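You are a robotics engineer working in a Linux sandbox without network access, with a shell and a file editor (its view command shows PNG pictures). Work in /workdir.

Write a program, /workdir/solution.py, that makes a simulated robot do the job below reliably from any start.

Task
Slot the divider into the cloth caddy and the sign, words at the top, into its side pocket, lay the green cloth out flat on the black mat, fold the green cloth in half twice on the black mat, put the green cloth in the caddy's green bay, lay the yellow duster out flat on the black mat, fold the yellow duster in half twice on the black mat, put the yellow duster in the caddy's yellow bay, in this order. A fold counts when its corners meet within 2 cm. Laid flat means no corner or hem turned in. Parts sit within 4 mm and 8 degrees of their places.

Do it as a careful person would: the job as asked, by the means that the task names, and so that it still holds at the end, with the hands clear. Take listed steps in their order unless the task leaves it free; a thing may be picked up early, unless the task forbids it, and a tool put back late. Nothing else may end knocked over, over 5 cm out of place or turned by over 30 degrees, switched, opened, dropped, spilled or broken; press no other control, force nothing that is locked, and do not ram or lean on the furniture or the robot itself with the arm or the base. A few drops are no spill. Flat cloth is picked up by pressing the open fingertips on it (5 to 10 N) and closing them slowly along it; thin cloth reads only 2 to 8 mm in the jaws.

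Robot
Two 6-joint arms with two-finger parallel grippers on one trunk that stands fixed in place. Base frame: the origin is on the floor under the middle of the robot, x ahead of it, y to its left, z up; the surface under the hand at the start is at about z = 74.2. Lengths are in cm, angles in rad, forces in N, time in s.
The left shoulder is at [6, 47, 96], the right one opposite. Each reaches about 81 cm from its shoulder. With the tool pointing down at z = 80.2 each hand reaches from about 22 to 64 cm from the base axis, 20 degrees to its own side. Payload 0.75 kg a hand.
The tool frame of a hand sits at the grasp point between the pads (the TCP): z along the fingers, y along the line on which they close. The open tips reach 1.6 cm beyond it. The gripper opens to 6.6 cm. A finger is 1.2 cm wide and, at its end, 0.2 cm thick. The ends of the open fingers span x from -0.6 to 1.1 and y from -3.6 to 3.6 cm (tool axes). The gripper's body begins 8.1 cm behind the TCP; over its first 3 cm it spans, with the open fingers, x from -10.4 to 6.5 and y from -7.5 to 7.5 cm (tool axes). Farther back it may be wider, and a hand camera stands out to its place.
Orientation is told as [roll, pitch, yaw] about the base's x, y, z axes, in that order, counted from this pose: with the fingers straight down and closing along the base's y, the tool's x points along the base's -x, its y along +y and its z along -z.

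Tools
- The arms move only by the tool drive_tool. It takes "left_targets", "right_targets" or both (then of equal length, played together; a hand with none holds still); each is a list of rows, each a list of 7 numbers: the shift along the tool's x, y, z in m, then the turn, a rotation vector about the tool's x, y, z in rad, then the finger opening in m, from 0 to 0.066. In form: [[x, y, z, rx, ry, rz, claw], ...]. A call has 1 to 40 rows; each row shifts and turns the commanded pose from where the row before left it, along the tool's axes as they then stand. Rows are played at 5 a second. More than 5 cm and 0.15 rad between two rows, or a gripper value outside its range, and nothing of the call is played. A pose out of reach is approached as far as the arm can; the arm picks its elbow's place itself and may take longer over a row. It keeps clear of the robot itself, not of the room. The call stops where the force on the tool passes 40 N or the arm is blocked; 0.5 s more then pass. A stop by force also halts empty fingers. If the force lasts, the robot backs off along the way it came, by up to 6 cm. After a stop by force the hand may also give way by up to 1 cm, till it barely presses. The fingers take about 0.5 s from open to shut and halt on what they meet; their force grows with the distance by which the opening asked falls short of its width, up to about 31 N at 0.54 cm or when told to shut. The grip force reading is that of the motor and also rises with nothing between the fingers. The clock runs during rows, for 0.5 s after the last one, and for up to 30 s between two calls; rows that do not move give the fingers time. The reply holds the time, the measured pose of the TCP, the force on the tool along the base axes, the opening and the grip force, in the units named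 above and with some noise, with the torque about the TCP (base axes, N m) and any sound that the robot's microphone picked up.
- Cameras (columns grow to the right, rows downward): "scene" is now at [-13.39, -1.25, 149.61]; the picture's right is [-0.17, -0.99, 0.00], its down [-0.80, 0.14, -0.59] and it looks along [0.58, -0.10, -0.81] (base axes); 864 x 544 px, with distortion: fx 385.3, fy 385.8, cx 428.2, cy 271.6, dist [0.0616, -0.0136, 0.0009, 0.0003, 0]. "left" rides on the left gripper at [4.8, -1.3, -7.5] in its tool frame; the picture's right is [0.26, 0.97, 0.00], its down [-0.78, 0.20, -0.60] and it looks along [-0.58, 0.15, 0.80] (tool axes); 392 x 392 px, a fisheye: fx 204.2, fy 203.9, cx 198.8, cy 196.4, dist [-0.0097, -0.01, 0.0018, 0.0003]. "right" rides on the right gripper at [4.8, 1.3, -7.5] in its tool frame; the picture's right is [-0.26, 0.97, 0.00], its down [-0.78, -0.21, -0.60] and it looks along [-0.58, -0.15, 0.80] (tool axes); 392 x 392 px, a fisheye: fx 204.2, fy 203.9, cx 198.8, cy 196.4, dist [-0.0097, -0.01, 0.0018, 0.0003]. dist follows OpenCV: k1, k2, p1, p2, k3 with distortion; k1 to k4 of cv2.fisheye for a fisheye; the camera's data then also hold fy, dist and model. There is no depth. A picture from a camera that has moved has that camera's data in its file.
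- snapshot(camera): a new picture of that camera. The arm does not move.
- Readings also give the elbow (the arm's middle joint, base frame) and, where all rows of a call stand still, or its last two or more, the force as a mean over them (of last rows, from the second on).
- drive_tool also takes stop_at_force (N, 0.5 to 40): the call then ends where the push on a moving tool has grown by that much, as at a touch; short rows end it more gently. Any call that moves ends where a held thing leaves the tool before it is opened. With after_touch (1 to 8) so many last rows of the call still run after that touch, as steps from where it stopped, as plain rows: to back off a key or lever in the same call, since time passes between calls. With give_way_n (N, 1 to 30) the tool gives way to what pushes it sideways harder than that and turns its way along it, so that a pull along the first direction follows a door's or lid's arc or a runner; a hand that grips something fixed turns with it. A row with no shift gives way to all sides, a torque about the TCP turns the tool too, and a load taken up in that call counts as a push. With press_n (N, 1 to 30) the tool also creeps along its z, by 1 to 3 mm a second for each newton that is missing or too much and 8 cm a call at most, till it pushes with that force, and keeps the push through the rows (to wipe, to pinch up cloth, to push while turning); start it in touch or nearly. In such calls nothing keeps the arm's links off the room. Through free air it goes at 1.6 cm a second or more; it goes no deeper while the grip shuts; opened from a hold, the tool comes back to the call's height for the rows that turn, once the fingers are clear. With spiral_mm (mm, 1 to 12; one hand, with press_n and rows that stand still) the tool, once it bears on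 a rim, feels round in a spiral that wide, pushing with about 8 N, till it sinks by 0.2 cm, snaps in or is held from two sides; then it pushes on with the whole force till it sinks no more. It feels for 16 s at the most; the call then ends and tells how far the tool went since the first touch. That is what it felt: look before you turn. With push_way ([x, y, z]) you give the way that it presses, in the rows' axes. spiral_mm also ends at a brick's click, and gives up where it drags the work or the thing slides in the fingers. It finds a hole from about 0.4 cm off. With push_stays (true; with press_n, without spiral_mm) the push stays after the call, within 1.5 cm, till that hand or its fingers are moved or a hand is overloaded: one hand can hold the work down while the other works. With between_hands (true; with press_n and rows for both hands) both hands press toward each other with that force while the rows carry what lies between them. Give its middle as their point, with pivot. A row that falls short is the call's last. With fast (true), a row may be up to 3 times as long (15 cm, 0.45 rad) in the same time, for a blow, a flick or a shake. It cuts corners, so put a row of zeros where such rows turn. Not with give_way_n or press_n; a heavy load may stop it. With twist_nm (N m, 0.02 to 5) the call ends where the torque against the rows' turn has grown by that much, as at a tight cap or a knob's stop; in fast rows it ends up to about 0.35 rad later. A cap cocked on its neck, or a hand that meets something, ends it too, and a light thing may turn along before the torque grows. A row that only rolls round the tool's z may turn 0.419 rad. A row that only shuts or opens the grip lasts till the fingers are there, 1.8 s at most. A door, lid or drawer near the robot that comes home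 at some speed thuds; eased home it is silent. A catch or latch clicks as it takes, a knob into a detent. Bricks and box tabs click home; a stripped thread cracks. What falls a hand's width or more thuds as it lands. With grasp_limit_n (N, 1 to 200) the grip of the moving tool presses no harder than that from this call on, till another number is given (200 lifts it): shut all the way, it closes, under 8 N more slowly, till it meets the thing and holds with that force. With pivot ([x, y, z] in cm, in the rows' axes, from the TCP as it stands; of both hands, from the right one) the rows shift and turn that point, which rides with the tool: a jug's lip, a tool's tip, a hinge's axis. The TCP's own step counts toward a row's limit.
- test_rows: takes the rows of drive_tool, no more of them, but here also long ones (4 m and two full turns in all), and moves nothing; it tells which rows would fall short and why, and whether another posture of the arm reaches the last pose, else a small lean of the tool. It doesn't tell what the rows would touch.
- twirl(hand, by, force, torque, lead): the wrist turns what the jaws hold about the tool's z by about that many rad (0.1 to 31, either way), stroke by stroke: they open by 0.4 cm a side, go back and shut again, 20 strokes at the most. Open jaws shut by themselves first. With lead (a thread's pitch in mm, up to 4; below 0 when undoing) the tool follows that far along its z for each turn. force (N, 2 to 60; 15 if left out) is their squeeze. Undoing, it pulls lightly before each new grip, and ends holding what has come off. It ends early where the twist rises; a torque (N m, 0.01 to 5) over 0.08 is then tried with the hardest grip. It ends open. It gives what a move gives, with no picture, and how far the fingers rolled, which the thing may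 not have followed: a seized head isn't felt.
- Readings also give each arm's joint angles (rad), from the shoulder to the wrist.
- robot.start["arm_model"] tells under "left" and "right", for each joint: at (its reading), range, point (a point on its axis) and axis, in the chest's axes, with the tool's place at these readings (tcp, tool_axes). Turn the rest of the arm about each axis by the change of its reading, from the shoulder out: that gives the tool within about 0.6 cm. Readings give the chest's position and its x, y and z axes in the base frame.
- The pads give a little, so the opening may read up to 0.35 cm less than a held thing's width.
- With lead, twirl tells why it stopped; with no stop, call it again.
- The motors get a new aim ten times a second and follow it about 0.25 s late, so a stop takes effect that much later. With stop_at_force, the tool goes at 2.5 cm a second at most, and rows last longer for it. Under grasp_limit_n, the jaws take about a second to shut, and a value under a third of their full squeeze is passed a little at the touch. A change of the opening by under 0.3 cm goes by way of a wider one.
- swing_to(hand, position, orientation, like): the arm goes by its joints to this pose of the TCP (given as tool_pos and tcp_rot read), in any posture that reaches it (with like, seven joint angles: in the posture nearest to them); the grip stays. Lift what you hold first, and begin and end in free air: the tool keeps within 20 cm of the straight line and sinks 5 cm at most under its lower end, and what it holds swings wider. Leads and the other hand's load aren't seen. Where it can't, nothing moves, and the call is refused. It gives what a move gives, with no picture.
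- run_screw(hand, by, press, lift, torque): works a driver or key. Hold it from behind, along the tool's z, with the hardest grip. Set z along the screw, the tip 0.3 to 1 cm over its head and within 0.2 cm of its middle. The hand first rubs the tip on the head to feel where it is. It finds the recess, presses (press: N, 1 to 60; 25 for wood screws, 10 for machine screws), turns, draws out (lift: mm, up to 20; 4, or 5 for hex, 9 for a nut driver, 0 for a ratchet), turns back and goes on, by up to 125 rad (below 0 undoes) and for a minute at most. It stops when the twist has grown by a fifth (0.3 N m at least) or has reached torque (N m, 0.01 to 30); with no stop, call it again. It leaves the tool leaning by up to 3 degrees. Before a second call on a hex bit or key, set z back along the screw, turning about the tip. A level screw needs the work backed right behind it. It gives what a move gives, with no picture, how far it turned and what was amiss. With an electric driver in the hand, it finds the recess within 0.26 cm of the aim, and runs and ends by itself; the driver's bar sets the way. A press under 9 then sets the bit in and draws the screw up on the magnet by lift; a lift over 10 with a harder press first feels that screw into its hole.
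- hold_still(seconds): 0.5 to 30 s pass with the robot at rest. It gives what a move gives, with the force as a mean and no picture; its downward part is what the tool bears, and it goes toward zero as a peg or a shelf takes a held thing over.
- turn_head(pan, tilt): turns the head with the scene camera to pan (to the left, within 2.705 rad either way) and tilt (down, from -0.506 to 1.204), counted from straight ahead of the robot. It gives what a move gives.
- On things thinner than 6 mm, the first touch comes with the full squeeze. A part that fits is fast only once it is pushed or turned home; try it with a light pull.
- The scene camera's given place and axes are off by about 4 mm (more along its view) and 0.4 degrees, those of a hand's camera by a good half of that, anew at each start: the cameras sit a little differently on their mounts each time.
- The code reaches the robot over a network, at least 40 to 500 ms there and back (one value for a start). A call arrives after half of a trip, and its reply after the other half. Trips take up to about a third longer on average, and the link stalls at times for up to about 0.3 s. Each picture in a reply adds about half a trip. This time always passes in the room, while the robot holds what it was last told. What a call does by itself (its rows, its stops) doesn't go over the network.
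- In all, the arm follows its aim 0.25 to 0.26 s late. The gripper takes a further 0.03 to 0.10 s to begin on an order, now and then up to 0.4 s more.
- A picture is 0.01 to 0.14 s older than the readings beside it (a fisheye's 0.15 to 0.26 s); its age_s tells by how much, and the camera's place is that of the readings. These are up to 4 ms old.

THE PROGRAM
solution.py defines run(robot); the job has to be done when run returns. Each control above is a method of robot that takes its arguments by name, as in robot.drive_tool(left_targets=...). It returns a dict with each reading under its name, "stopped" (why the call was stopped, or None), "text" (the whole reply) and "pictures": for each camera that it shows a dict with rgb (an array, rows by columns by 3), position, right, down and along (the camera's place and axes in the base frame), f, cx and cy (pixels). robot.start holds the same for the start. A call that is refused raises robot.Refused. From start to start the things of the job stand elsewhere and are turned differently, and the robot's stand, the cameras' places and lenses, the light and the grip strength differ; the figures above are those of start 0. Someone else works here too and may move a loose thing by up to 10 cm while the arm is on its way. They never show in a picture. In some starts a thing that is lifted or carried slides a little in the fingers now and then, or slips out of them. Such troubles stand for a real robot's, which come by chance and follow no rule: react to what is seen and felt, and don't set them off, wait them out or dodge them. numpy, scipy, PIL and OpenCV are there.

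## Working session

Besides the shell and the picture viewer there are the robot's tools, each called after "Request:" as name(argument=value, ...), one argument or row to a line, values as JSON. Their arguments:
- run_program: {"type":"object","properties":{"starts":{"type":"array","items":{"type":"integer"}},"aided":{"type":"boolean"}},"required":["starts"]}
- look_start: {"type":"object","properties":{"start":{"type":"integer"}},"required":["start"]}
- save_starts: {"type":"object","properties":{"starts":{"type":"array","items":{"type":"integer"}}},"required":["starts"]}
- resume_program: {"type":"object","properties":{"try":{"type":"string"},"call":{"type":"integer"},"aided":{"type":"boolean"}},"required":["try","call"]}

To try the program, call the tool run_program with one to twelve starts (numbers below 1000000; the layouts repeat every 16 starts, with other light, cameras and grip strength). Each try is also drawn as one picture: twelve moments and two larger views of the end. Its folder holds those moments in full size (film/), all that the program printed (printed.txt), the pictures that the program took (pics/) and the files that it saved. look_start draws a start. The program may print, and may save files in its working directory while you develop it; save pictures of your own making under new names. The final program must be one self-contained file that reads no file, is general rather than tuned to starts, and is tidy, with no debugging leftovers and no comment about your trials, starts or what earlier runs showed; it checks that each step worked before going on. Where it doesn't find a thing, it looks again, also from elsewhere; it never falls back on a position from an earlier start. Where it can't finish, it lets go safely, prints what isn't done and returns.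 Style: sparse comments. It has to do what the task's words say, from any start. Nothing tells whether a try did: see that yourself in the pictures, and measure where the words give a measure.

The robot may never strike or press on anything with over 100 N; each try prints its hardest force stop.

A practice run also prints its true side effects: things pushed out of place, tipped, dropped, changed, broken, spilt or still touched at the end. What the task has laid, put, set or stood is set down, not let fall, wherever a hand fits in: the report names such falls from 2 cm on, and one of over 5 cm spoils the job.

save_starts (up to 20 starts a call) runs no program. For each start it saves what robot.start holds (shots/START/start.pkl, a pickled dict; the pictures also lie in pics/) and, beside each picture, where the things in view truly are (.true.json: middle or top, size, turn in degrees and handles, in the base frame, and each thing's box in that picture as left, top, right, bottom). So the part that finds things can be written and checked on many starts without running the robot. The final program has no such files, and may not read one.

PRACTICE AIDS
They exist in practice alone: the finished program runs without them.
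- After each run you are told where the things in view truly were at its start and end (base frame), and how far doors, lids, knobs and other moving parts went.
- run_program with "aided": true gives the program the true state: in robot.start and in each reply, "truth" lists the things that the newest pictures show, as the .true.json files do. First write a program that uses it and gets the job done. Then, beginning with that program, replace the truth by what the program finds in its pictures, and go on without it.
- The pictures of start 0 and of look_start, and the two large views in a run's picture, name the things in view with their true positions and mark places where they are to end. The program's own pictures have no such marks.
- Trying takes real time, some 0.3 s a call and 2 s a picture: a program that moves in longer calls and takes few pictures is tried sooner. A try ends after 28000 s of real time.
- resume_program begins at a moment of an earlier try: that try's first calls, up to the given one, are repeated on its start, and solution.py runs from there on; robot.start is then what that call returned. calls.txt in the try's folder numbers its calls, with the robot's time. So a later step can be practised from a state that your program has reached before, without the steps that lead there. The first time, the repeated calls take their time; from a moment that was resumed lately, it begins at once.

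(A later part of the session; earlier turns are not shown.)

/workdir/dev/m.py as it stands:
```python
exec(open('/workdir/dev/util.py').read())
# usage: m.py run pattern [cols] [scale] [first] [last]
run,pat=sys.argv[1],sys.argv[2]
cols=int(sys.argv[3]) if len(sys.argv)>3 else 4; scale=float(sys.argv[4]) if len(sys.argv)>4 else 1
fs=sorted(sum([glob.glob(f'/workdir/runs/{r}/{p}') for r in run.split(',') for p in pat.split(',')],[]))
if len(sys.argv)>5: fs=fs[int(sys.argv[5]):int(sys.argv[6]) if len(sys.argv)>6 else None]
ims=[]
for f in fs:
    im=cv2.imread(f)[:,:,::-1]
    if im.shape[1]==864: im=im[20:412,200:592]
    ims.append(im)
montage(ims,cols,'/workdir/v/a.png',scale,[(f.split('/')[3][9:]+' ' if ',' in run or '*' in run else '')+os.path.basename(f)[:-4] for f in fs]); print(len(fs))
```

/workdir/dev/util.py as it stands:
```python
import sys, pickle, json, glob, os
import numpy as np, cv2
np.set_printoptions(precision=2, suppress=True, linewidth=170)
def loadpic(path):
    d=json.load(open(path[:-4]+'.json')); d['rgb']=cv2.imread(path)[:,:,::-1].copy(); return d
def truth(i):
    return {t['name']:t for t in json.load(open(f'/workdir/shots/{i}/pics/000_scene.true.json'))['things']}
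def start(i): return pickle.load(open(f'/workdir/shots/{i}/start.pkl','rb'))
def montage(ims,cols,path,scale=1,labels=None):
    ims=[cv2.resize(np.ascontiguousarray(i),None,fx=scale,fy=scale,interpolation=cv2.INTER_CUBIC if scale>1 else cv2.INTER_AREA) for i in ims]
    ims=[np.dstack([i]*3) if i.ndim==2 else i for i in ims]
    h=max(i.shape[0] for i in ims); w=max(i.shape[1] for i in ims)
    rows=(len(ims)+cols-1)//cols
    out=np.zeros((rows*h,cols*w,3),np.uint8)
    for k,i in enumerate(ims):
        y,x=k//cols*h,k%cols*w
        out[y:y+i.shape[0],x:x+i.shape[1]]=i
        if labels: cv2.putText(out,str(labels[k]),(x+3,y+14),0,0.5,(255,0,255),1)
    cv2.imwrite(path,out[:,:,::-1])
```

```bash
cd /workdir; cat dev/x.py dev/x2.py dev/x3.py dev/x4.py | cut -c1-210; ls dev/old
```

```text
T0=[time.time()]
def state(w,c,tag='',pic=True):
    v=w.overview(); t=T(c)
    P('  S',ROBOT[0].n,tag,'t',ROBOT[0].time,'corners',t['own_corners'],'centre',t['centre'],'open',t['lies_open'],'top',t['top_z'],'wall',round(time.time()-T0[0],1))
    if pic: save(tag,dots(v.rgb.copy(),v.project(corners(c))))
    return v
def hand(w,arm,tag='h'):
    v=w.view(arm.name); save(tag,v.rgb); return v
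def pinch(w,arm,xy,yaw,lean=0,opening=6.6,force=6,rows=10,stages=1):
    rig=w.rig
    p=Pose(at(xy,SURFACE),hand_axes(yaw,lean),opening); p=p.shifted(-TIP*p.axes[:,2])
    rig.move({arm:[p.raised(10),p.raised(1.5)]}); rig.settle(arm)
    rig.move({arm:p.raised(-0.2)},2.5)
    P('touch',arm.pose.tip,arm.force)
    rig.play({arm:[arm.aim]*4},press_way=-UP,press_n=force)
    P('pressed',arm.pose.tip,arm.force,ROBOT[0].time)
    if stages>1: hand(w,arm)
    for part in np.array_split(np.r_[np.linspace(opening,0,rows)[1:],0],stages):
        rig.play({arm:[arm.aim.opened(g) for g in part]},press_way=-UP,press_n=force)
        P('pinched',arm.pose.tip,arm.force,arm.width,rig.reply[arm.name+'_finger_force'],ROBOT[0].time)
        if stages>1: hand(w,arm)
def tip_pose(tip,yaw,lean,grip=None):
    a=hand_axes(yaw,lean); return Pose(np.array(tip,float)-TIP*a[:,2],a,grip)
def reach_pose(arm,tip,yaw=None,lean=0.0,grip=None,slack=0.5):
    yaw=arm.bearing(tip) if yaw is None else yaw
    b=arm.bearing(tip)
    for extra in sorted(np.arange(-0.6,1.5,0.05),key=abs):
        a=turn(at(left_of(heading(b)),0.0)*-extra)@hand_axes(yaw,lean)
        p=Pose(np.array(tip,float)-TIP*a[:,2],a,grip)
        if arm.reaches(p,slack=slack): return p
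    P('UNREACHABLE',arm.name,tip); return p
def top(w,c,tag='top',v=None,z=SURFACE+0.2):
    v=v or state(w,c,tag,False)
    pl=Plan((22,-30),(72,30),0.125)
    im=sample(v.rgb,v.project(at(pl.xy,z)))[::-1,::-1].copy()
    k=pl.cell(corners(c)); dots(im,np.c_[im.shape[1]-1-k[:,1],im.shape[0]-1-k[:,0]],r=2)
    save(tag,im); return v
def pinch2(w,specs,opening=6.6,force=6,rows=12,tag='p',show=False):
    """specs: arm -> (xy,yaw,lean)"""
    rig=w.rig
    ps={a:tip_pose(at(xy,SURFACE),yaw,lean,opening) for a,(xy,yaw,lean) in specs.items()}
    for a,p in ps.items():
        if not a.reaches(p): P('UNREACH',a.name,a.slack(p))
    rig.move({a:[p.raised(7),p.raised(1.2)] for a,p in ps.items()}); rig.settle(*ps,within=0.25,rounds=2)
    rig.move({a:p.raised(-0.3) for a,p in ps.items()},3)
    if show:
        for a in ps: hand(w,a,tag+'0')
    rig.play({a:[a.aim]*3+[a.aim.opened(g) for g in np.r_[np.linspace(opening,0,rows)[1:],0]] for a in ps},press_way=-UP if len(ps)==1 else None,press_n=force)
    for a in ps: P('pinched',a.name,a.pose.tip,ps[a].tip,a.force,a.width,ROBOT[0].time)
    if show:
        for a in ps: hand(w,a,tag+'1')
def two(rig,mid,span,yl,yr,lean=0.3,ang=np.pi/2):
    d=at(heading(ang),0.)*span/2
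    return {rig.left:reach_pose(rig.left,np.array(mid)+d,yl,lean),rig.right:reach_pose(rig.right,np.array(mid)-d,yr,lean)}
def path2(rig,items,**k):
    ps=[two(rig,*i) for i in items]
    return rig.move({a:[p[a] for p in ps] for a in rig.arms},**k)
def release(w,arms,opening=5,press=None,up=6,speed=3):
    rig=w.rig
    if press:
        rig.play({a:[a.aim]*2+[a.aim.opened(g) for g in np.linspace(0,opening,9)] for a in arms},press_n=press,press_way=-UP if len(arms)==1 else None)
    else: rig.grip({a:opening for a in arms},speed)
    rig.move({a:a.goal.raised(up) for a in arms},8)
def mine(w,c):
    return corners(c)+at(w.mat.pos[:2]-np.array(T('black mat')['centre' if 'centre' in T('black mat') else 'top'])[:2],0.0)
def cant_pose(tip,yaw,fwd,cant,grip=None,lean=0):
    a=turn(at(left_of(fwd),0.)*-cant)@hand_axes(yaw,lean); return Pose(np.array(tip,float)-TIP*a[:,2],a,grip)
def zs(sp,tag=''):
    v=sp.world.overview(); c=my_corners(sp.world,sp.colour)
    P('  ',tag,'n',ROBOT[0].n,'w',[a.width for a in sp.rig.arms],np.round(c-[0,0,74.2],1).tolist(),T(sp.colour)['lies_open'])
def shot(sp,arm,tag):
    v=sp.world.view(arm.name); save(tag,v.rgb[20:300,56:336])
def press_close(sp,arm,g0,g1,n,force,pic=None):
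    grips=np.r_[[g0]*2,np.linspace(g0,g1,n+1)[1:],g1]
    sp.rig.press({arm:[arm.aim.shifted(arm.aim.axes[:,0]*0.012*(k%2),g) for k,g in enumerate(grips)]},force)
    P('     close',g1,'w',arm.width,'tip',arm.pose.tip-[0,0,74.2],'F',arm.force)
    if pic: shot(sp,arm,pic)
def try_pinch(sp,arm,rim,inward,bite,opening,cant,force,tag,steps=3,lift=6):
    rig=sp.rig; h=sp.hands
    yaws=[angle_of(left_of(inward)),angle_of(-left_of(inward))]
    yaw=min(yaws,key=lambda y:abs(wrap(y-arm.bearing(rim))))
    sg=np.sign(inward@left_of(heading(yaw)))
    pose=tips_at(at(rim+(bite-opening/2*np.cos(cant))*inward,SURFACE+opening/2*np.sin(cant)),hand_axes(yaw,0.1,cant*sg),opening)
    P(tag,'bite',bite,'open',opening,'cant',cant,'F',force,'slack',arm.slack(pose),'tip',pose.tip)
    h.hover({arm:pose.raised(5)})
    rig.move({arm:pose.raised(1.6)},10,rest=1); rig.settle(arm,within=0.15,rounds=2,weights=(1,1,.4))
    rig.move({arm:pose.raised(-0.2)},4); shot(sp,arm,tag+'0')
    gs=np.linspace(opening,0,steps+1)
    for k in range(steps): press_close(sp,arm,gs[k],gs[k+1],int(np.ceil(9/steps)),force,tag+str(k+1))
    rig.move({arm:arm.pose.shifted(at(inward*lift*.3,lift),0.0)},8,rest=2); shot(sp,arm,tag+'up'); zs(sp,tag)
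    return pose
def put_back(sp,arm,pose,inward):
    rig=sp.rig
    rig.move({arm:[pose.shifted(at(inward*1.0,1.0),0.0),pose.shifted(at(-inward*0.5,0.8),0.0)]},8)
    rig.move({arm:[arm.goal.raised(.2,4.5),arm.goal.raised(6,4.5)]},10,grip_speed=5)
def spread_of(sp):
    c=my_corners(sp.world,sp.colour); return round(max(norm(a-b) for a in c for b in c),2),round(max(norm((a-b)[:2]) for a in c for b in c),2)
def lay(sp,arm,start,f,length,tag,cant=0.5,end_h=1.5):
    rig=sp.rig; yaw=arm.goal.facing; sg=-np.sign(f@left_of(heading(yaw)))
    way=[arm.reaching(at(start+f*d,SURFACE+z),yaw,0.1,sg*cant*t,0.0) for d,z,t in ((0,length+5,0),(0,length+1.5,0.2),(0.45*length,0.8*length,0.6),(0.85*length,0.45*length,0.9),(length+1.5,end_h+1,1),(length+2.5
    rig.move({arm:way[:1]},10,rest=4); shot(sp,arm,tag+'hang'); zs(sp,'hang'); shot(sp,rig.other(arm),tag+'side')
    rig.move({arm:way[1:]},8,rest=1); shot(sp,arm,tag+'laid'); zs(sp,'laid')
    rig.move({arm:[arm.goal.shifted(at(f*0.8,0.6),3.5),arm.goal.shifted(at(f*2,6),5.0)]},6,grip_speed=4); shot(sp,arm,tag+'free'); zs(sp,'free'); P('   spread',spread_of(sp))
def zs(sp,tag=''):
    v=sp.world.overview(); c=my_corners(sp.world,sp.colour)
    P('  ',tag,'n',ROBOT[0].n,'w',[a.width for a in sp.rig.arms],np.round(c-[0,0,74.2],1).tolist(),T(sp.colour)['lies_open'])
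def shot(sp,arm,tag):
    v=sp.world.view(arm.name); c=v.project(arm.read.tip).astype(int); save(tag,cv2.resize(v.rgb[c[1]-90:c[1]+70,c[0]-80:c[0]+80][::-1,::-1],(280,280),interpolation=cv2.INTER_CUBIC))
def watch(sp,arm,point,far=20):
    d=heading(-arm.side*np.pi/2)
    sp.hands.hover({arm:tips_at(at(point-d*far,SURFACE+6),hand_axes(-arm.side*np.pi/2,0.9),6.6)})
    sp.eye=arm,at(point,SURFACE+1.5)
def side(sp,tag):
    arm,point=sp.eye
    v=sp.world.view(arm.name); c=v.project(point).astype(int)
    im=np.pad(v.rgb,((100,100),(100,100),(0,0)))[c[1]+55:c[1]+145,c[0]+55:c[0]+145]
    save(tag,cv2.resize(im[::-1,::-1],(280,280),interpolation=cv2.INTER_CUBIC))
def steps_close(sp,arm,poses,force,tag,own=False):
    "poses: list of lists of true poses"
    for k,path in enumerate(poses):
        rows=[arm.aim]*2+[arm.aim.twisted(path0.twist_to(p)).opened(p.grip) for path0,p in path]
        rows=[r.shifted(r.axes[:,0]*0.012*(j%2)) for j,r in enumerate(rows+rows[-1:])]
        sp.rig.press({arm:rows},force); shot(sp,arm,tag+str(k+1))
        P('     ',tag,k,'w',arm.width,'tip',arm.pose.tip-[0,0,74.2],arm.force)
def scoop_pose(spot,inward,yaw,lean,g,cant,stack,share=1.0,g0=None):
    sg=np.sign(inward@left_of(heading(yaw)))
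    axes=hand_axes(yaw,lean,cant*sg)
    y=at(inward*np.cos(cant),np.sin(cant))
    inner=at(spot-inward*(1-share)*((g0 or g)-g)/2,SURFACE+min(stack,g*np.sin(cant)))
    return tips_at(inner-y*g/2,axes,g)
def scoop(sp,arm,rim,inward,bite,g0,stack,cmax,force,tag,share=1.0,steps=3,yaw=None,lean=0.1,c0=0.0):
    rig=sp.rig
    if yaw is None: yaw=min([angle_of(left_of(inward)),angle_of(-left_of(inward))],key=lambda y:abs(wrap(y-arm.bearing(rim))))
    cant=lambda g: min(np.arcsin(min(stack/max(g,1e-3),1)),cmax)
    pose=lambda g: scoop_pose(rim+bite*inward,inward,yaw,lean,g,cant(g),stack,share,g0)
    p=pose(g0); P(tag,'bite',bite,'g0',g0,'stack',stack,'cmax',cmax,'F',force,'slack',arm.slack(p),arm.slack(pose(0)))
    sp.hands.hover({arm:p.raised(5)}); rig.move({arm:p.raised(1.3)},10,rest=1); rig.settle(arm,within=.15,rounds=2); rig.move({arm:p.raised(-.4)},4); shot(sp,arm,tag+'0')
    gs=np.linspace(g0,0,3*steps+1)
    steps_close(sp,arm,[[(pose(gs[3*k]),pose(g)) for g in gs[3*k+1:3*k+4]] for k in range(steps)],force,tag)
    return p
def lift_and_drop(sp,arm,p,inward,tag,h=2.0,cant=0.4):
    rig=sp.rig; yaw=p.facing; sg=np.sign(inward@left_of(heading(yaw)))
    rig.move({arm:tips_at(at(p.tip[:2]+2*inward,SURFACE+6),hand_axes(yaw,.1,0.0),0.0)},8,rest=3); shot(sp,arm,tag+'up'); P('    w',arm.width)
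    rig.move({arm:tips_at(at(p.tip[:2]+0.5*inward,SURFACE+h),hand_axes(yaw,0.1,cant*sg),0.0)},8,rest=2); side(sp,tag+'down')
    Folder(sp).release({arm:arm.goal}); side(sp,tag+'free'); zs(sp,tag)
def trial(sp,hem,bite,g0,stack,cmax,force,share,rows=7,off=1.5):
    h=sp.hands; rig=sp.rig
    h.stand_by(); o=h.outline(sp.colour)
    cs=Folder(sp).box(o)
    if not cs: P('no box'); return
    nr,fr,fl,nl=cs
    sets={'near':[(rig.left,nl,True),(rig.right,nr,False)],'far':[(rig.left,fl,False),(rig.right,fr,True)],
          'nside':[(rig.left,nl,False),(rig.right,nr,True)],'fside':[(rig.left,fl,True),(rig.right,fr,False)]}[hem]
    ps=h.together(*[h.at_corner(a,o,c,ah,bite=bite,opening=g0,offsets=(off,2.2,3.0)) for a,c,ah in sets])
    if not ps: P('no pinch'); return
    h.hover({p.arm:p.pose.raised(5) for p in ps})
    for p in ps:
        s=h.locate(p.arm,o,sp.colour,p.rim); p.pose=p.pose.shifted(at(s if s is not None else [0,0],0.))
    arms=[p.arm for p in ps]
    def tilt(p,g):
        c=min(np.arcsin(min(stack/max(g,0.4),1)),cmax)
        ax=turn(at(-left_of(p.inward),0.)*c)@p.pose.axes
        y=at(p.inward*np.cos(c),np.sin(c))
        inner=p.pose.tip+at(p.inward*(g0/2-(1-share)*(g0-g)/2),g*np.sin(c))
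        return tips_at(inner-y*g/2,ax,g)
    rig.move({p.arm:tilt(p,g0).raised(1.3) for p in ps},10,rest=1); rig.settle(*arms,within=0.12,rounds=3,weights=(1,1,.4))
    rig.move({p.arm:tilt(p,g0).raised(-.4) for p in ps},4)
    b0=[(p.arm.pose.tip-tilt(p,g0).tip)[:2]@p.inward for p in ps]
    gs=np.r_[[g0]*2,np.linspace(g0,0,rows+1)[1:],0,0]
    rig.press({p.arm:[p.arm.aim.twisted(tilt(p,g0).twist_to(tilt(p,g))).opened(g).shifted(p.arm.aim.axes[:,0]*0.012*(k%2)) for k,g in enumerate(gs)] for p in ps},force)
    b1=[(p.arm.pose.tip-tilt(p,0).tip)[:2]@p.inward for p in ps]
    rig.move({p.arm:p.arm.pose.shifted(at(p.inward*1.5,4.5),0.0) for p in ps},8,rest=1)
    P('T',hem,'bite',bite,'g0',g0,'stack',stack,'cmax',cmax,'F',force,'share',share,'->',[a.width for a in arms],np.round(b0,1),np.round(b1,1))
    for a in arms: shot(sp,a,hem+a.name[0])
    ends={}
    for p in ps:
        sg=np.sign(p.inward@left_of(heading(p.pose.facing)))
        ends[p.arm]=p.arm.reaching(at(p.rim+(bite-0.5)*p.inward,SURFACE+1.3),p.pose.facing,0.1,0.4*sg,0.0)
    rig.move(ends,8,rest=1); Folder(sp).release(ends,2.0)
def shot2(sp,arm,tag):
    v=sp.world.view(arm.name); c=v.project(arm.read.tip).astype(int); save(tag,cv2.resize(v.rgb[c[1]-55:c[1]+45,c[0]-50:c[0]+50][::-1,::-1],(250,250),interpolation=cv2.INTER_CUBIC))
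def fine(sp,arm,rim,n,yaw,lean,bite,g0,stack,cmax,force,gs,o,share=0.5,tag='f'):
    h=sp.hands; rig=sp.rig; shift=np.zeros(2)
    def tilt(g):
        c=min(np.arcsin(min(stack/max(g,0.3),1)),cmax)
        ax=turn(at(-left_of(n),0.)*c)@hand_axes(yaw,lean)
        inner=at(rim+shift+n*(bite-(1-share)*(g0-g)/2),SURFACE+g*np.sin(c))
        return tips_at(inner-at(n*np.cos(c),np.sin(c))*g/2,ax,g)
    h.hover({arm:tilt(g0).raised(5)})
    s=h.locate(arm,o,sp.colour,rim); shift=shift if s is None else s
    rig.move({arm:tilt(g0).raised(1.3)},10,rest=1); rig.settle(arm,within=0.12,rounds=3,weights=(1,1,.4))
    rig.move({arm:tilt(g0).raised(-.4)},4)
    last=g0
    for g1 in gs:
        k=max(1,int(round((last-g1)/0.35)))
        grips=np.r_[[last]*2,np.linspace(last,g1,k+1)[1:],g1]
        rig.press({arm:[arm.aim.twisted(tilt(last).twist_to(tilt(g))).opened(g).shifted(arm.aim.axes[:,0]*0.012*(j%2)) for j,g in enumerate(grips)]},force)
        last=g1
        if len(gs)>1 or 1: shot2(sp,arm,tag+'%.1f'%arm.width)
    P('T',tag,'bite',bite,'g0',g0,'stack',stack,'cmax',cmax,'F',force,'->',arm.width,(arm.pose.tip-tilt(0).tip)[:2]@n)
    rig.move({arm:arm.pose.shifted(at(n*1.5,4.5),0.0)},8,rest=1); shot2(sp,arm,tag+'up%.2f'%arm.width)
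    end=tilt(0).shifted(at(n*0,1.2)); rig.move({arm:end},8,rest=1); Folder(sp).release({arm:end},2.0); shot2(sp,arm,tag+'free')
def shot3(sp,arm,pt,tag):
    v=sp.world.close_up(arm,learn=False); c=v.project(at(pt,SURFACE+.3)).astype(int)
    im=np.pad(v.rgb,((100,100),(100,100),(0,0)))[c[1]+40:c[1]+160,c[0]+40:c[0]+160]
    save(tag,cv2.resize(im[::-1,::-1],(250,250),interpolation=cv2.INTER_CUBIC))
def ridge(sp,arm,o,c,ahead,gend,tag,off=1.5,bite=2.7,g0=4.5):
    h=sp.hands; rig=sp.rig
    p=h.at_corner(arm,o,c,ahead,offsets=(off,),bite=bite,opening=g0)[0]
    h.hover({arm:p.pose.raised(5)}); s=h.locate(arm,o,sp.colour,p.rim); p.pose=p.pose.shifted(at(s if s is not None else [0,0],0.))
    shot3(sp,arm,p.rim,tag+'before')
    rig.move({arm:p.pose.raised(1.3)},10,rest=1); rig.settle(arm,within=.15,rounds=2,weights=(1,1,.4)); rig.move({arm:p.pose.raised(-.4)},4)
    grips=np.r_[[g0]*2,np.linspace(g0,gend,10)[1:],gend,gend]
    rig.press({arm:[arm.aim.shifted(arm.aim.axes[:,0]*0.012*(k%2),g) for k,g in enumerate(grips)]},6)
    p.shut=arm.pose.opened(gend)
    rig.move({arm:p.shut.shifted(at(p.inward*2,6))},8,rest=5); P(tag,'w',arm.width,rig.reply[arm.name+'_finger_force']); shot2(sp,arm,tag+'up%.2f'%arm.width)
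    return p
def view_back(sp,arm,p,tag):
    sp.rig.move({arm:p.pose.raised(4,4.5)},8,rest=1); shot3(sp,arm,p.rim,tag)
def shot(sp,arm,tag):
    v=sp.world.view(arm.name); save(tag,v.rgb[20:300,56:336][::-1,::-1])
def rect(o):
    pts=cv2.boxPoints(cv2.minAreaRect(o.points.astype(np.float32)))
    pts=sorted(pts,key=lambda p:angle_of(p-o.centre))
    cs=[o.corner_near(p,2.5) for p in pts]
    return np.array([p if c is None else c.xy for p,c in zip(pts,cs)])
def ridge_pose(arm,xy,along,g0,z=0.0):
    yaw=min([angle_of(along),angle_of(-along)],key=lambda y:abs(wrap(y-arm.bearing(xy))))
    for lean in (0.05,0.15,0.25,0.35,0.45,0.55):
        p=tips_at(at(xy,SURFACE+z),hand_axes(yaw,lean),g0)
        if arm.reaches(p,p.raised(5),slack=0.5): return p
def nip(sp,poses,force=7,rows=9):
    h=sp.hands; rig=sp.rig
    h.hover({a:p.raised(5) for a,p in poses.items()})
    for a in poses:
        v=sp.world.close_up(a,learn=False); tw=v.tool.twist_to(a.pose); P('   own',a.name,tw*[1,1,1,57,57,57],v.fitted)
        poses[a]=poses[a].twisted(tw*[1,1,0,1,1,1])
    rig.move({a:p.raised(1.3) for a,p in poses.items()},10,rest=1); rig.settle(*poses,within=0.1,angle=0.01,rounds=4,weights=(1,1,.4))
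    P('   miss',[a.pose.twist_to(p.raised(1.3))*[1,1,1,57,57,57] for a,p in poses.items()])
    rig.move({a:p.raised(-.4) for a,p in poses.items()},4)
    rig.press({a:[a.aim.shifted(a.aim.axes[:,0]*0.012*(k%2),g) for k,g in enumerate(np.r_[[p.grip]*3,np.linspace(p.grip,0,rows+1)[1:],0,0])] for a,p in poses.items()},force)
    P('   nipped',[(a.width,a.pose.tip-p.tip) for a,p in poses.items()])
    for a in poses: shot(sp,a,'nip')
def hang_lay(sp,arms,start,d,length,floor=0.0,cant=0.45,end_h=1.3,drag=2.0,tag='',speed=10):
    "start: xy of the touchdown for each arm; d: direction; length: hanging length"
    rig=sp.rig
    def pose(a,s,z,t):
        f=a.goal.facing; sg=-np.sign(d@left_of(heading(f)))
        return a.reaching(at(start[a]+d*s,SURFACE+floor+z),f,0.1,sg*cant*t,0.0)
    up={a:[a.reaching(at(a.goal.tip,SURFACE+z),a.goal.facing,0.1,0,0.0) for z in (4,length+2)]+[pose(a,0,length+2+4*(floor>0),0)] for a in arms}
    if floor: 
        for a in arms: up[a].insert(2,a.reaching(at(a.goal.tip,SURFACE+length+7),a.goal.facing,0.1,0,0.0))
    rig.move(up,12,rest=3); DBG_state(sp,tag+'hang'); shot(sp,arms[0],tag+'hang')
    way=((0.0,length+0.7,0),(0.3*length+drag/3,0.82*length,0.4),(0.62*length+drag*2/3,0.55*length,0.7),(0.88*length+drag,0.25*length+end_h/2,1),(length+drag-0.3,end_h,1))
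    rig.move({a:[pose(a,*w) for w in way] for a in arms},speed,rest=1); shot(sp,arms[0],tag+'laid'); measure(sp,tag) if not sp.world.overview() is None else 0
    held={a:a.goal for a in arms}
    Folder(sp).release(held,2.5); shot(sp,arms[0],tag+'free')
    return held
def fold1(sp,o,g0=4.0,inset=2.2):
    L,R=sp.rig.arms; nr,fr,fl,nl=rect(o); a,b=(nl+fl)/2,(nr+fr)/2; u=unit(a-b)
    poses={L:ridge_pose(L,a-inset*u,u,g0),R:ridge_pose(R,b+inset*u,u,g0)}
    nip(sp,poses)
    o2=sp.hands.outline(sp.colour); c=my_corners(sp.world,sp.colour); n=-left_of(u)
    P('   legs',[np.round([(q[:2]-a_.pose.tip[:2])@n for q in sorted(c,key=lambda q:norm(q-a_.pose.tip))[:2]],1) for a_ in (L,R)])
    my=sp.world.mat.pos[1]; y=max(my-3.5,-3.5); half=norm(L.pose.tip-R.pose.tip)/2
    sp.hands.held={L:0,R:0}
    hang_lay(sp,(L,R),{L:np.array([35,y+half]),R:np.array([35,y-half])},np.array([1.0,0]),14-g0/2,tag='f1')
def fold2(sp,o,g0=4.0):
    L,R=sp.rig.arms; nr,fr,fl,nl=rect(o); a,b=(nl+nr)/2,(fl+fr)/2; u=unit(b-a)
    nip(sp,{R:ridge_pose(R,(a+b)/2,u,g0,0.3)})
    o2=sp.hands.outline(sp.colour); c=my_corners(sp.world,sp.colour)
    P('   legs',np.round([(q[:2]-R.pose.tip[:2])@left_of(u) for q in c],1))
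    my=sp.world.mat.pos[1]
    return hang_lay(sp,(R,),{R:np.array([42,my+5])},-left_of(u),14-g0/2-0.3,end_h=1.8,tag='f2')
def stow(sp,held,g0=4.0):
    L,R=sp.rig.arms; rig=sp.rig; p=held[R]
    sp.hands.hover({R:p.raised(6,4.0)}); shot(sp,R,'re0')
    rig.move({R:[p.shifted(-3*p.axes[:,2]+UP*.6,4.0),p.raised(0.3,4.0)]},6,rest=1); rig.settle(R); shot(sp,R,'re1')
    rig.move({R:p.opened(0.0)},6,grip_speed=4,rest=2); shot(sp,R,'re2'); P('   regrip',R.width)
    bay=sp.world.caddy@[BAY_OFFSET[sp.colour],0,0]
    hang_lay(sp,(R,),{R:bay[:2]+[0,7.6]},np.array([0,-1.0]),11.5,floor=0.2,cant=0.25,end_h=1.8,drag=0.7,tag='stow')
    rig.park(); DBG_state(sp,'end'); measure(sp,'stow')
def zs(sp,tag=''):
    v=sp.world.overview(); c=my_corners(sp.world,sp.colour)
    P('  ',tag,'n',ROBOT[0].n,np.round(c-[0,0,74.2],1).tolist(),T(sp.colour)['lies_open'])
def pat(sp,spots,slide=None,force=5):
    rig=sp.rig; poses={}
    for a,xy in spots.items():
        poses[a]=a.reaching(at(xy,SURFACE+0.3),a.bearing(xy)*0.5-a.side*np.pi/4,0.1,0,0.0)
    sp.hands.hover({a:p.raised(3.5) for a,p in poses.items()},SURFACE+6)
    rig.move({a:p.raised(-0.7) for a,p in poses.items()},6,rest=2)
    P('   pat',[(a.pose.tip-p.tip,a.force) for a,p in poses.items()])
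    rig.move({a:p.raised(3.5) for a,p in poses.items()},10)
a_geom.py
b_edges.py
c_arm.py
d_world.py
e_plates.py
f_outline.py
g_hands.py
g_hands2.py
h_spread.py
h_spread2.py
i_fold.py
i_fold2.py
src_0024
src_0110
```

```bash
cd /workdir; python dev/m.py 050_start74,050_start76,050_start77,050_start78,050_start80,050_start82,050_start83 'd*above.png' 6 1.0
```

```text
18
```

View /workdir/v/a.png

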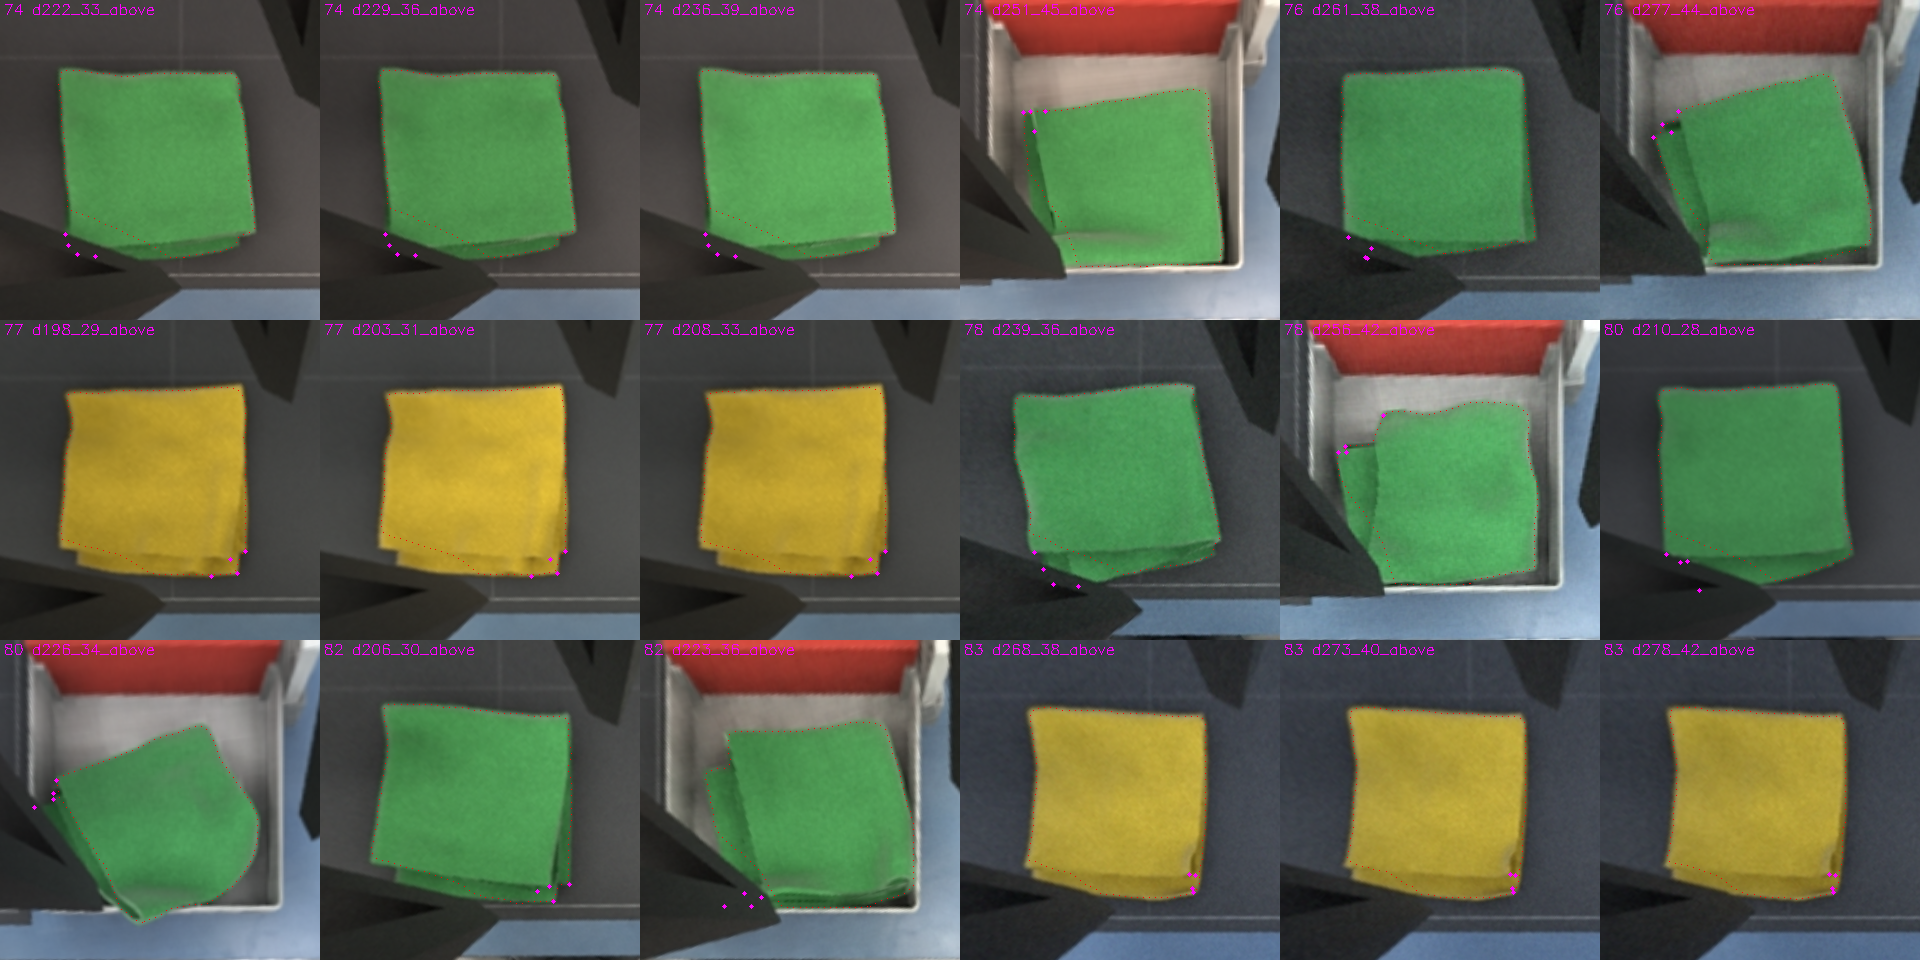

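```bash
cd /workdir; ls -la dev/old; cat dev/old/i_fold.py | cut -c1-200; echo ------; cat dev/old/i_fold2.py | cut -c1-200
```

```text
total 152
drwxr-xr-x 4 agent agent  4096 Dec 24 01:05 .
drwxr-xr-x 3 agent agent  4096 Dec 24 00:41 ..
-rw-r--r-- 1 agent agent  3610 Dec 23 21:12 a_geom.py
-rw-r--r-- 1 agent agent  6674 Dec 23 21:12 b_edges.py
-rw-r--r-- 1 agent agent 15019 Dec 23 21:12 c_arm.py
-rw-r--r-- 1 agent agent 11043 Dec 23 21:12 d_world.py
-rw-r--r-- 1 agent agent 16556 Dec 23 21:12 e_plates.py
-rw-r--r-- 1 agent agent  4504 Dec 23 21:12 f_outline.py
-rw-r--r-- 1 agent agent  8237 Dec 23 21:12 g_hands.py
-rw-r--r-- 1 agent agent 14374 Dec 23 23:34 g_hands2.py
-rw-r--r-- 1 agent agent  8913 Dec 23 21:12 h_spread.py
-rw-r--r-- 1 agent agent  9765 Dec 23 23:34 h_spread2.py
-rw-r--r-- 1 agent agent  7423 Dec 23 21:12 i_fold.py
-rw-r--r-- 1 agent agent  6664 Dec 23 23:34 i_fold2.py
drwxr-xr-x 2 agent agent  4096 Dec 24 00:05 src_0024
drwxr-xr-x 2 agent agent  4096 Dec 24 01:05 src_0110


class Folder:
    """Folds a flat cloth towards the robot, then across, and lays it in its bay."""

    def __init__(self, spreader):
        self.spreader, self.hands, self.world, self.rig = spreader, spreader.hands, spreader.world, spreader.rig
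        self.colour, self.side = spreader.colour, spreader.side

    def targets(self, expected):
        """The outline while the cloth is held, and its corners near the expected places."""
        outline = self.hands.outline(self.colour)
        corners = [outline and outline.corner_near(xy, 4.0) for xy in expected]
        P('   targets',expected,[c and c.xy for c in corners])
        return outline, corners if all(corners) else None

    def arc(self, arm, end, facing, height):
        """The way of a held hem over the cloth, ending above end."""
        here = arm.goal
        forward = unit(end - here.tip[:2])
        cant = -0.45 * np.sign(forward @ left_of(heading(facing)))
        turning = wrap(facing - here.facing)
        return [arm.reaching(at(here.tip[:2] + (end - here.tip[:2]) * share, SURFACE + z), here.facing + turning * share, 0.1,
                             cant * tilt, grip=0.0, slack=1.0)
                for share, z, tilt in ((0.25, 0.85 * height, 0.2), (0.55, height, 0.6), (0.8, 0.75 * height, 0.9), (0.97, 3.5, 1))]

    def lay_down(self, ends, height):
        rig = self.rig
        poses = {arm: tips_at(at(end, SURFACE + height), arm.goal.axes, 0.0) for arm, end in ends.items()}
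        rig.move(poses, 6, rest=1)
        rig.settle(*poses, within=0.12, rounds=3, weights=(1, 1, 0.5))
        P('   laid',[(a.pose.tip-p.tip,a.width) for a,p in poses.items()])
        self.release(poses)

    def release(self, poses, opening=3.0):
        """Opens the hands without lowering a fingertip and draws them back along the fingers."""
        paths = {}
        for arm, pose in poses.items():
            opened = pose.raised(0.15 + abs(pose.axes[2, 1]) * opening / 2, opening)
            paths[arm] = [opened, opened.shifted(-3 * pose.axes[:, 2]), opened.shifted(-4 * pose.axes[:, 2] + 2.5 * UP, opening + 1.5)]
        self.rig.move(paths, 8, grip_speed=4)
        self.hands.held.clear()

    def fold_towards(self, outline, corners):
        hands, rig = self.hands, self.rig
        near_right, far_right, far_left, near_left = corners
        pinches = self.spreader.hem_pinches(outline, far_right, far_left)
        if not pinches or not hands.take(pinches, outline, self.colour):
            return False
        drag = -2.0 * pinches[0].inward
        outline, targets = self.targets([near_left.xy + drag, near_right.xy + drag])
        if not targets:
            return False
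        across = unit(targets[0].xy - targets[1].xy)
        forward, ends, paths = left_of(across), {}, {}
        for pinch, source, target in zip(pinches, (far_left, far_right), targets):
            arm, hem = pinch.arm, unit(far_left.xy - far_right.xy)
            spot = pinch.spot - source.xy
            ends[arm] = target.xy + across * (spot @ hem) - forward * (spot @ left_of(hem))
            paths[arm] = self.arc(arm, ends[arm], wrap(angle_of(across) + angle_of(hem) - pinch.pose.facing), 8.5)
        rig.move(paths, 12, rest=1)
        if not hands.still_held():
            return False
        for arm, target in zip(rig.arms, targets):
            shift = hands.locate(arm, outline, self.colour, target.xy)
            ends[arm] = ends[arm] + (0 if shift is None else shift)
        self.lay_down(ends, 1.1)
        for a in rig.arms: DBG_hand(self,a,'f1'+a.name)
        return True

    def box(self, outline):
        """The corners nearest to those of the outline's bounding box, anticlockwise from the near right one."""
        points = cv2.boxPoints(cv2.minAreaRect(outline.points.astype(np.float32)))
        corners = [outline.corner_near(p, 4.0) for p in sorted(points, key=lambda p: angle_of(p - outline.centre))]
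        return corners if all(corners) else None

    def fold_across(self, outline):
        hands, rig = self.hands, self.rig
        corners = self.box(outline)
        if not corners:
            return False
        for arm in sorted(rig.arms, key=lambda a: -a.side * outline.centre[1]):
            source, target = ([c.xy for c in pair] for pair in (corners[:2], corners[:1:-1])[::-int(arm.side)])
            hem = unit(source[1] - source[0])
            pinches = hands.pinches(arm, outline, source[0], hem, -arm.side * left_of(hem), (X.off,), (0,), X.bite, X.bite + 1.8, 0.5)
            if pinches:
                break
        else:
            return False
        pinch = pinches[0]
        if not hands.take([pinch], outline, self.colour):
            return False
        spot = pinch.spot - source[0]
        pull = 0.0
        while pull < 6 and not arm.reaches(tips_at(at(target[0] + X.off * hem - (4 + pull) * pinch.inward, SURFACE + 3), hand_axes(0, 0.1, 0.2 * arm.side)), slack=1):
            pull += 1.0
        if pull:
            rig.move({arm: arm.goal.shifted(at(-pull * pinch.inward, 0.0))}, 6)
        outline, targets = self.targets([xy - (1.2 + pull) * pinch.inward for xy in target])
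        if not targets:
            return False
        edge = unit(targets[1].xy - targets[0].xy)
        forward = -arm.side * left_of(edge)
        end = targets[0].xy + edge * (spot @ hem) - forward * (spot @ pinch.inward)
        P('   pull',pull,'end',end,spot)
        rig.move({arm: self.arc(arm, end, wrap(angle_of(edge) + angle_of(hem) - pinch.pose.facing), X.h)}, 12, rest=1)
        if not hands.still_held():
            return False
        view = self.world.close_up(arm, learn=False)
        DBG_aim(view,end,outline,0*end); P('   own',view.fitted,view.tool.twist_to(arm.pose)[:3])
        self.lay_down({arm: end + view.tool.twist_to(arm.pose)[:2]}, 1.6)
        DBG_hand(self,arm,'f2'+arm.name)
        return -int(arm.side)

    def stow(self, outline, side):
        """side is 1 if the loose corners lie on the left."""
        hands, rig, arm = self.hands, self.rig, self.rig.right
        corners = self.box(outline)
        if not corners:
            return False
        a, b = [corners[3].xy, corners[0].xy][::side]
        hem = unit(b - a)
        pinches = hands.pinches(arm, outline, a, hem, side * left_of(hem), (X.soff,), (0,), X.sbite, X.sbite + 1.8, X.step)
        if not pinches or not hands.take(pinches[:1], outline, self.colour):
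            return False
        pinch, here = pinches[0], arm.goal
        bay = self.world.caddy @ Pose([BAY_OFFSET[self.colour], 0, TRAY_FLOOR])
        facing = wrap(pinch.pose.facing + bay.yaw - np.pi / 2 - angle_of(pinch.inward))
        length = self.side / 2 - X.sbite - 0.1
        aside = side * (norm(b - a) / 2 - X.soff)
        lift = [arm.reaching(here.tip + at(pinch.inward * d, z), here.facing, 0.1, grip=0.0) for d, z in ((3, 6), (7, 12), (8, 18))]
        way = [arm.reaching(bay @ [aside, y - self.side / 4 - 0.6, z], facing, 0.1, grip=0.0)
               for y, z in ((1.0, 21), (0.5, length + 2.5), (0.4 * length, 0.85 * length), (0.8 * length, 0.5 * length), (length, 1.6))]
        rig.move({arm: lift + way[:1]}, 12, rest=3)
        DBG_state(self,'hang')
        if not hands.still_held():
            return False
        rig.move({arm: way[1:]}, 8, rest=1)
        DBG_hand(self,arm,'in')
        self.release({arm: arm.goal})
        DBG_hand(self,arm,'stow')
        return True
------


class Folder:
    """Folds by pinching along the middle: the halves hang together and are drawn down onto the mat."""

    def __init__(self, spreader, thickness):
        self.spreader, self.hands, self.world, self.rig = spreader, spreader.hands, spreader.world, spreader.rig
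        self.colour, self.side, self.thickness = spreader.colour, spreader.side, thickness
        self.spine = heading(0.0)

    def box(self, outline):
        """The outline's four corners, anticlockwise, beginning with the two that end the last fold's spine."""
        points = cv2.boxPoints(cv2.minAreaRect(outline.points.astype(np.float32)))
        points = sorted(points, key=lambda p: wrap(angle_of(p - outline.centre) - angle_of(self.spine) - np.pi / 2))
        corners = [outline.corner_near(p, 2.0) for p in points]
        return np.array([p if c is None else c.xy for p, c in zip(points, corners)])

    def release(self, arms, opening=2.4):
        """Opens the hands without moving the finger under the spine, and draws them back along the fingers."""
        paths = {}
        for arm in arms:
            here = arm.goal
            opened = here.shifted(here.axes[:, 1] * np.sign(here.axes[2, 1]) * opening / 2, opening)
            paths[arm] = [opened, opened.shifted(-3 * here.axes[:, 2]), opened.shifted(-4 * here.axes[:, 2] + 3 * UP, opening + 1.5)]
        self.hands.held.clear()
        self.rig.move(paths, 8, grip_speed=4)

    def middle_pinches(self, corners, inset=2.2):
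        near_right, far_right, far_left, near_left = corners
        left, right = (near_left + far_left) / 2, (near_right + far_right) / 2
        along = unit(left - right)
        return self.hands.together(*(self.hands.ridge_pinches(arm, at(end - arm.side * inset * along, SURFACE), -arm.side * along, 16)
                                     for arm, end in zip(self.rig.arms, (left, right))))

    def fold_once(self, outline, corners):
        hands, spreader, length = self.hands, self.spreader, self.side / 2 - 1.5
        pinches = self.middle_pinches(corners)
        span = norm(pinches[0].pose.tip - pinches[1].pose.tip) - 0.3
        hands.take(pinches, outline, self.colour, 0.1)
        DBG_note(self, 'nip1')
        facings = hands.hang(np.array([spreader.near + 6, spreader.middle, SURFACE + length + 3]), span)
        way = hands.over_edge(length, spreader.near + length + 4, 1.3)
        pairs = [hands.pair(np.array([x, spreader.middle, z]), span, facings, cant=0.45 * cant) for x, z, cant in way]
        hands.both(pairs[:1], 12, rest=3)
        hands.both(pairs[1:], 10, rest=1)
        DBG_note(self, 'laid1')
        self.release(self.rig.arms)
        self.spine = heading(0.0)

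    def lift(self, arm, height):
        here = arm.goal
        return [arm.reaching(at(here.tip, SURFACE + z), here.facing, 0.1, grip=0.0) for z in (6, height)]

    def fold_again(self, outline):
        hands, arm, length = self.hands, self.rig.right, self.side / 2 - 1.5
        corners = self.box(outline)
        spine, hem = corners[:2].mean(0), corners[2:].mean(0)
        along = unit(left_of(corners[3] - corners[2] + corners[0] - corners[1]))
        along *= np.sign(along @ (spine - hem))
        pinches = hands.ridge_pinches(arm, at((spine + hem) / 2 - X.aside * along, SURFACE + self.thickness), along, 16)
        if not pinches:
            raise Mishap("the cloth is out of reach")
        hands.take(pinches[:1], outline, self.colour, 0.1)
        DBG_note(self, 'nip2')
        y = self.world.mat.pos[1]
        if X.edge:
            self.spine, facing = heading(0.0), np.pi / 2
            way = [([x, np.clip(-7, y - 9, y), z], cant) for x, z, cant in hands.over_edge(length, self.spreader.near + length + 4, 1.3 + 2 * self.thickness)]
        else:
            self.spine, facing = heading(-np.pi / 2), 0.0
            way = [([38, min(y + 12, 8.5) - s, SURFACE + z], cant) for s, z, cant in (
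                (0, length + 3, 1), (0.5, length + 0.7, 1), (5.5, 0.8 * length, 1), (10, 0.5 * length, 1), (length + 1.5, 0.25 * length + 0.7, 1),
                (length + 4, 1.3 + 2 * self.thickness, 1))]
        path = [arm.reaching(np.array(tip), facing, 0.1, cant_towards(-self.spine, facing, 0.45 * cant), 0.0) for tip, cant in way]
        hands.carry({arm: self.lift(arm, length + 3) + path[:1]}, 12, rest=3)
        DBG_note(self, 'hang2')
        hands.carry({arm: path[1:]}, 10, rest=1)
        DBG_note(self, 'laid2')
        self.release([arm])

    def take_spine(self, outline, arm, bite=2.0, opening=3.6):
        """One fingertip comes down on the spine while the other slides in under it."""
        hands, corners = self.hands, self.box(outline)
        middle, along = corners[:2].mean(0), unit(corners[1] - corners[0])
        inward = left_of(along)
        for cant in (0.38, 0.28, 0.18):
            tip = at(middle + inward * (bite - opening / 2 * np.cos(cant)), SURFACE + opening / 2 * np.sin(cant) + 0.1)
            options = [option for yaw in (angle_of(along), angle_of(-along))
                       for option in islice(hands.fitting(arm, tip, yaw, opening, cant_towards(inward, yaw, cant)), 1)]
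            if options:
                break
        else:
            raise Mishap("the cloth is out of reach")
        pinch = Pinch(arm, min(options, key=lambda o: o[0])[1], middle, 12)
        hands.reach_for([pinch], outline, self.colour, 0.15)
        DBG_shot(self, arm, 're1')
        start = pinch.pose.raised(-0.4)
        closed = start.shifted(at(inward * np.cos(cant), -np.sin(cant)) * opening / 2, 0.0)
        stopped = self.rig.move({arm: closed}, 4, grip_speed=2.5, rest=2)
        DBG_shot(self, arm, 're2')
        hands.grasped([pinch], stopped)
        return np.sign(inward @ left_of(heading(pinch.pose.facing)))

    def stow(self, outline):
        """Draws the cloth by its spine over the caddy's rim into the bay."""
        hands, arm, length = self.hands, self.rig.right, self.side / 2 - 1
        side = self.take_spine(outline, arm)
        bay = self.world.bay(self.colour)
        facing, height = bay.yaw + (side < 0) * np.pi, 1.3 + 2 * self.thickness
        path = [arm.reaching(bay @ [0, y, z], facing, 0.1, side * cant, 0.0) for y, z, cant in (
            (13.5, length + 2.5, 0.2), (12, length + 1, 0.3), (5, 0.75 * length, 0.3), (-2.5, 5, 0.3), (-6.1, height + 0.5, 0.25), (-6.1, height, 0.25))]
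        hands.carry({arm: self.lift(arm, length + 3) + path[:1]}, 12, rest=3)
        DBG_note(self, 'hang3')
        P('   room', [round(hands.room(arm, p), 1) for p in path])
        hands.carry({arm: path[1:]}, 8, rest=1)
        DBG_note(self, 'laid3')
        self.release([arm])
```

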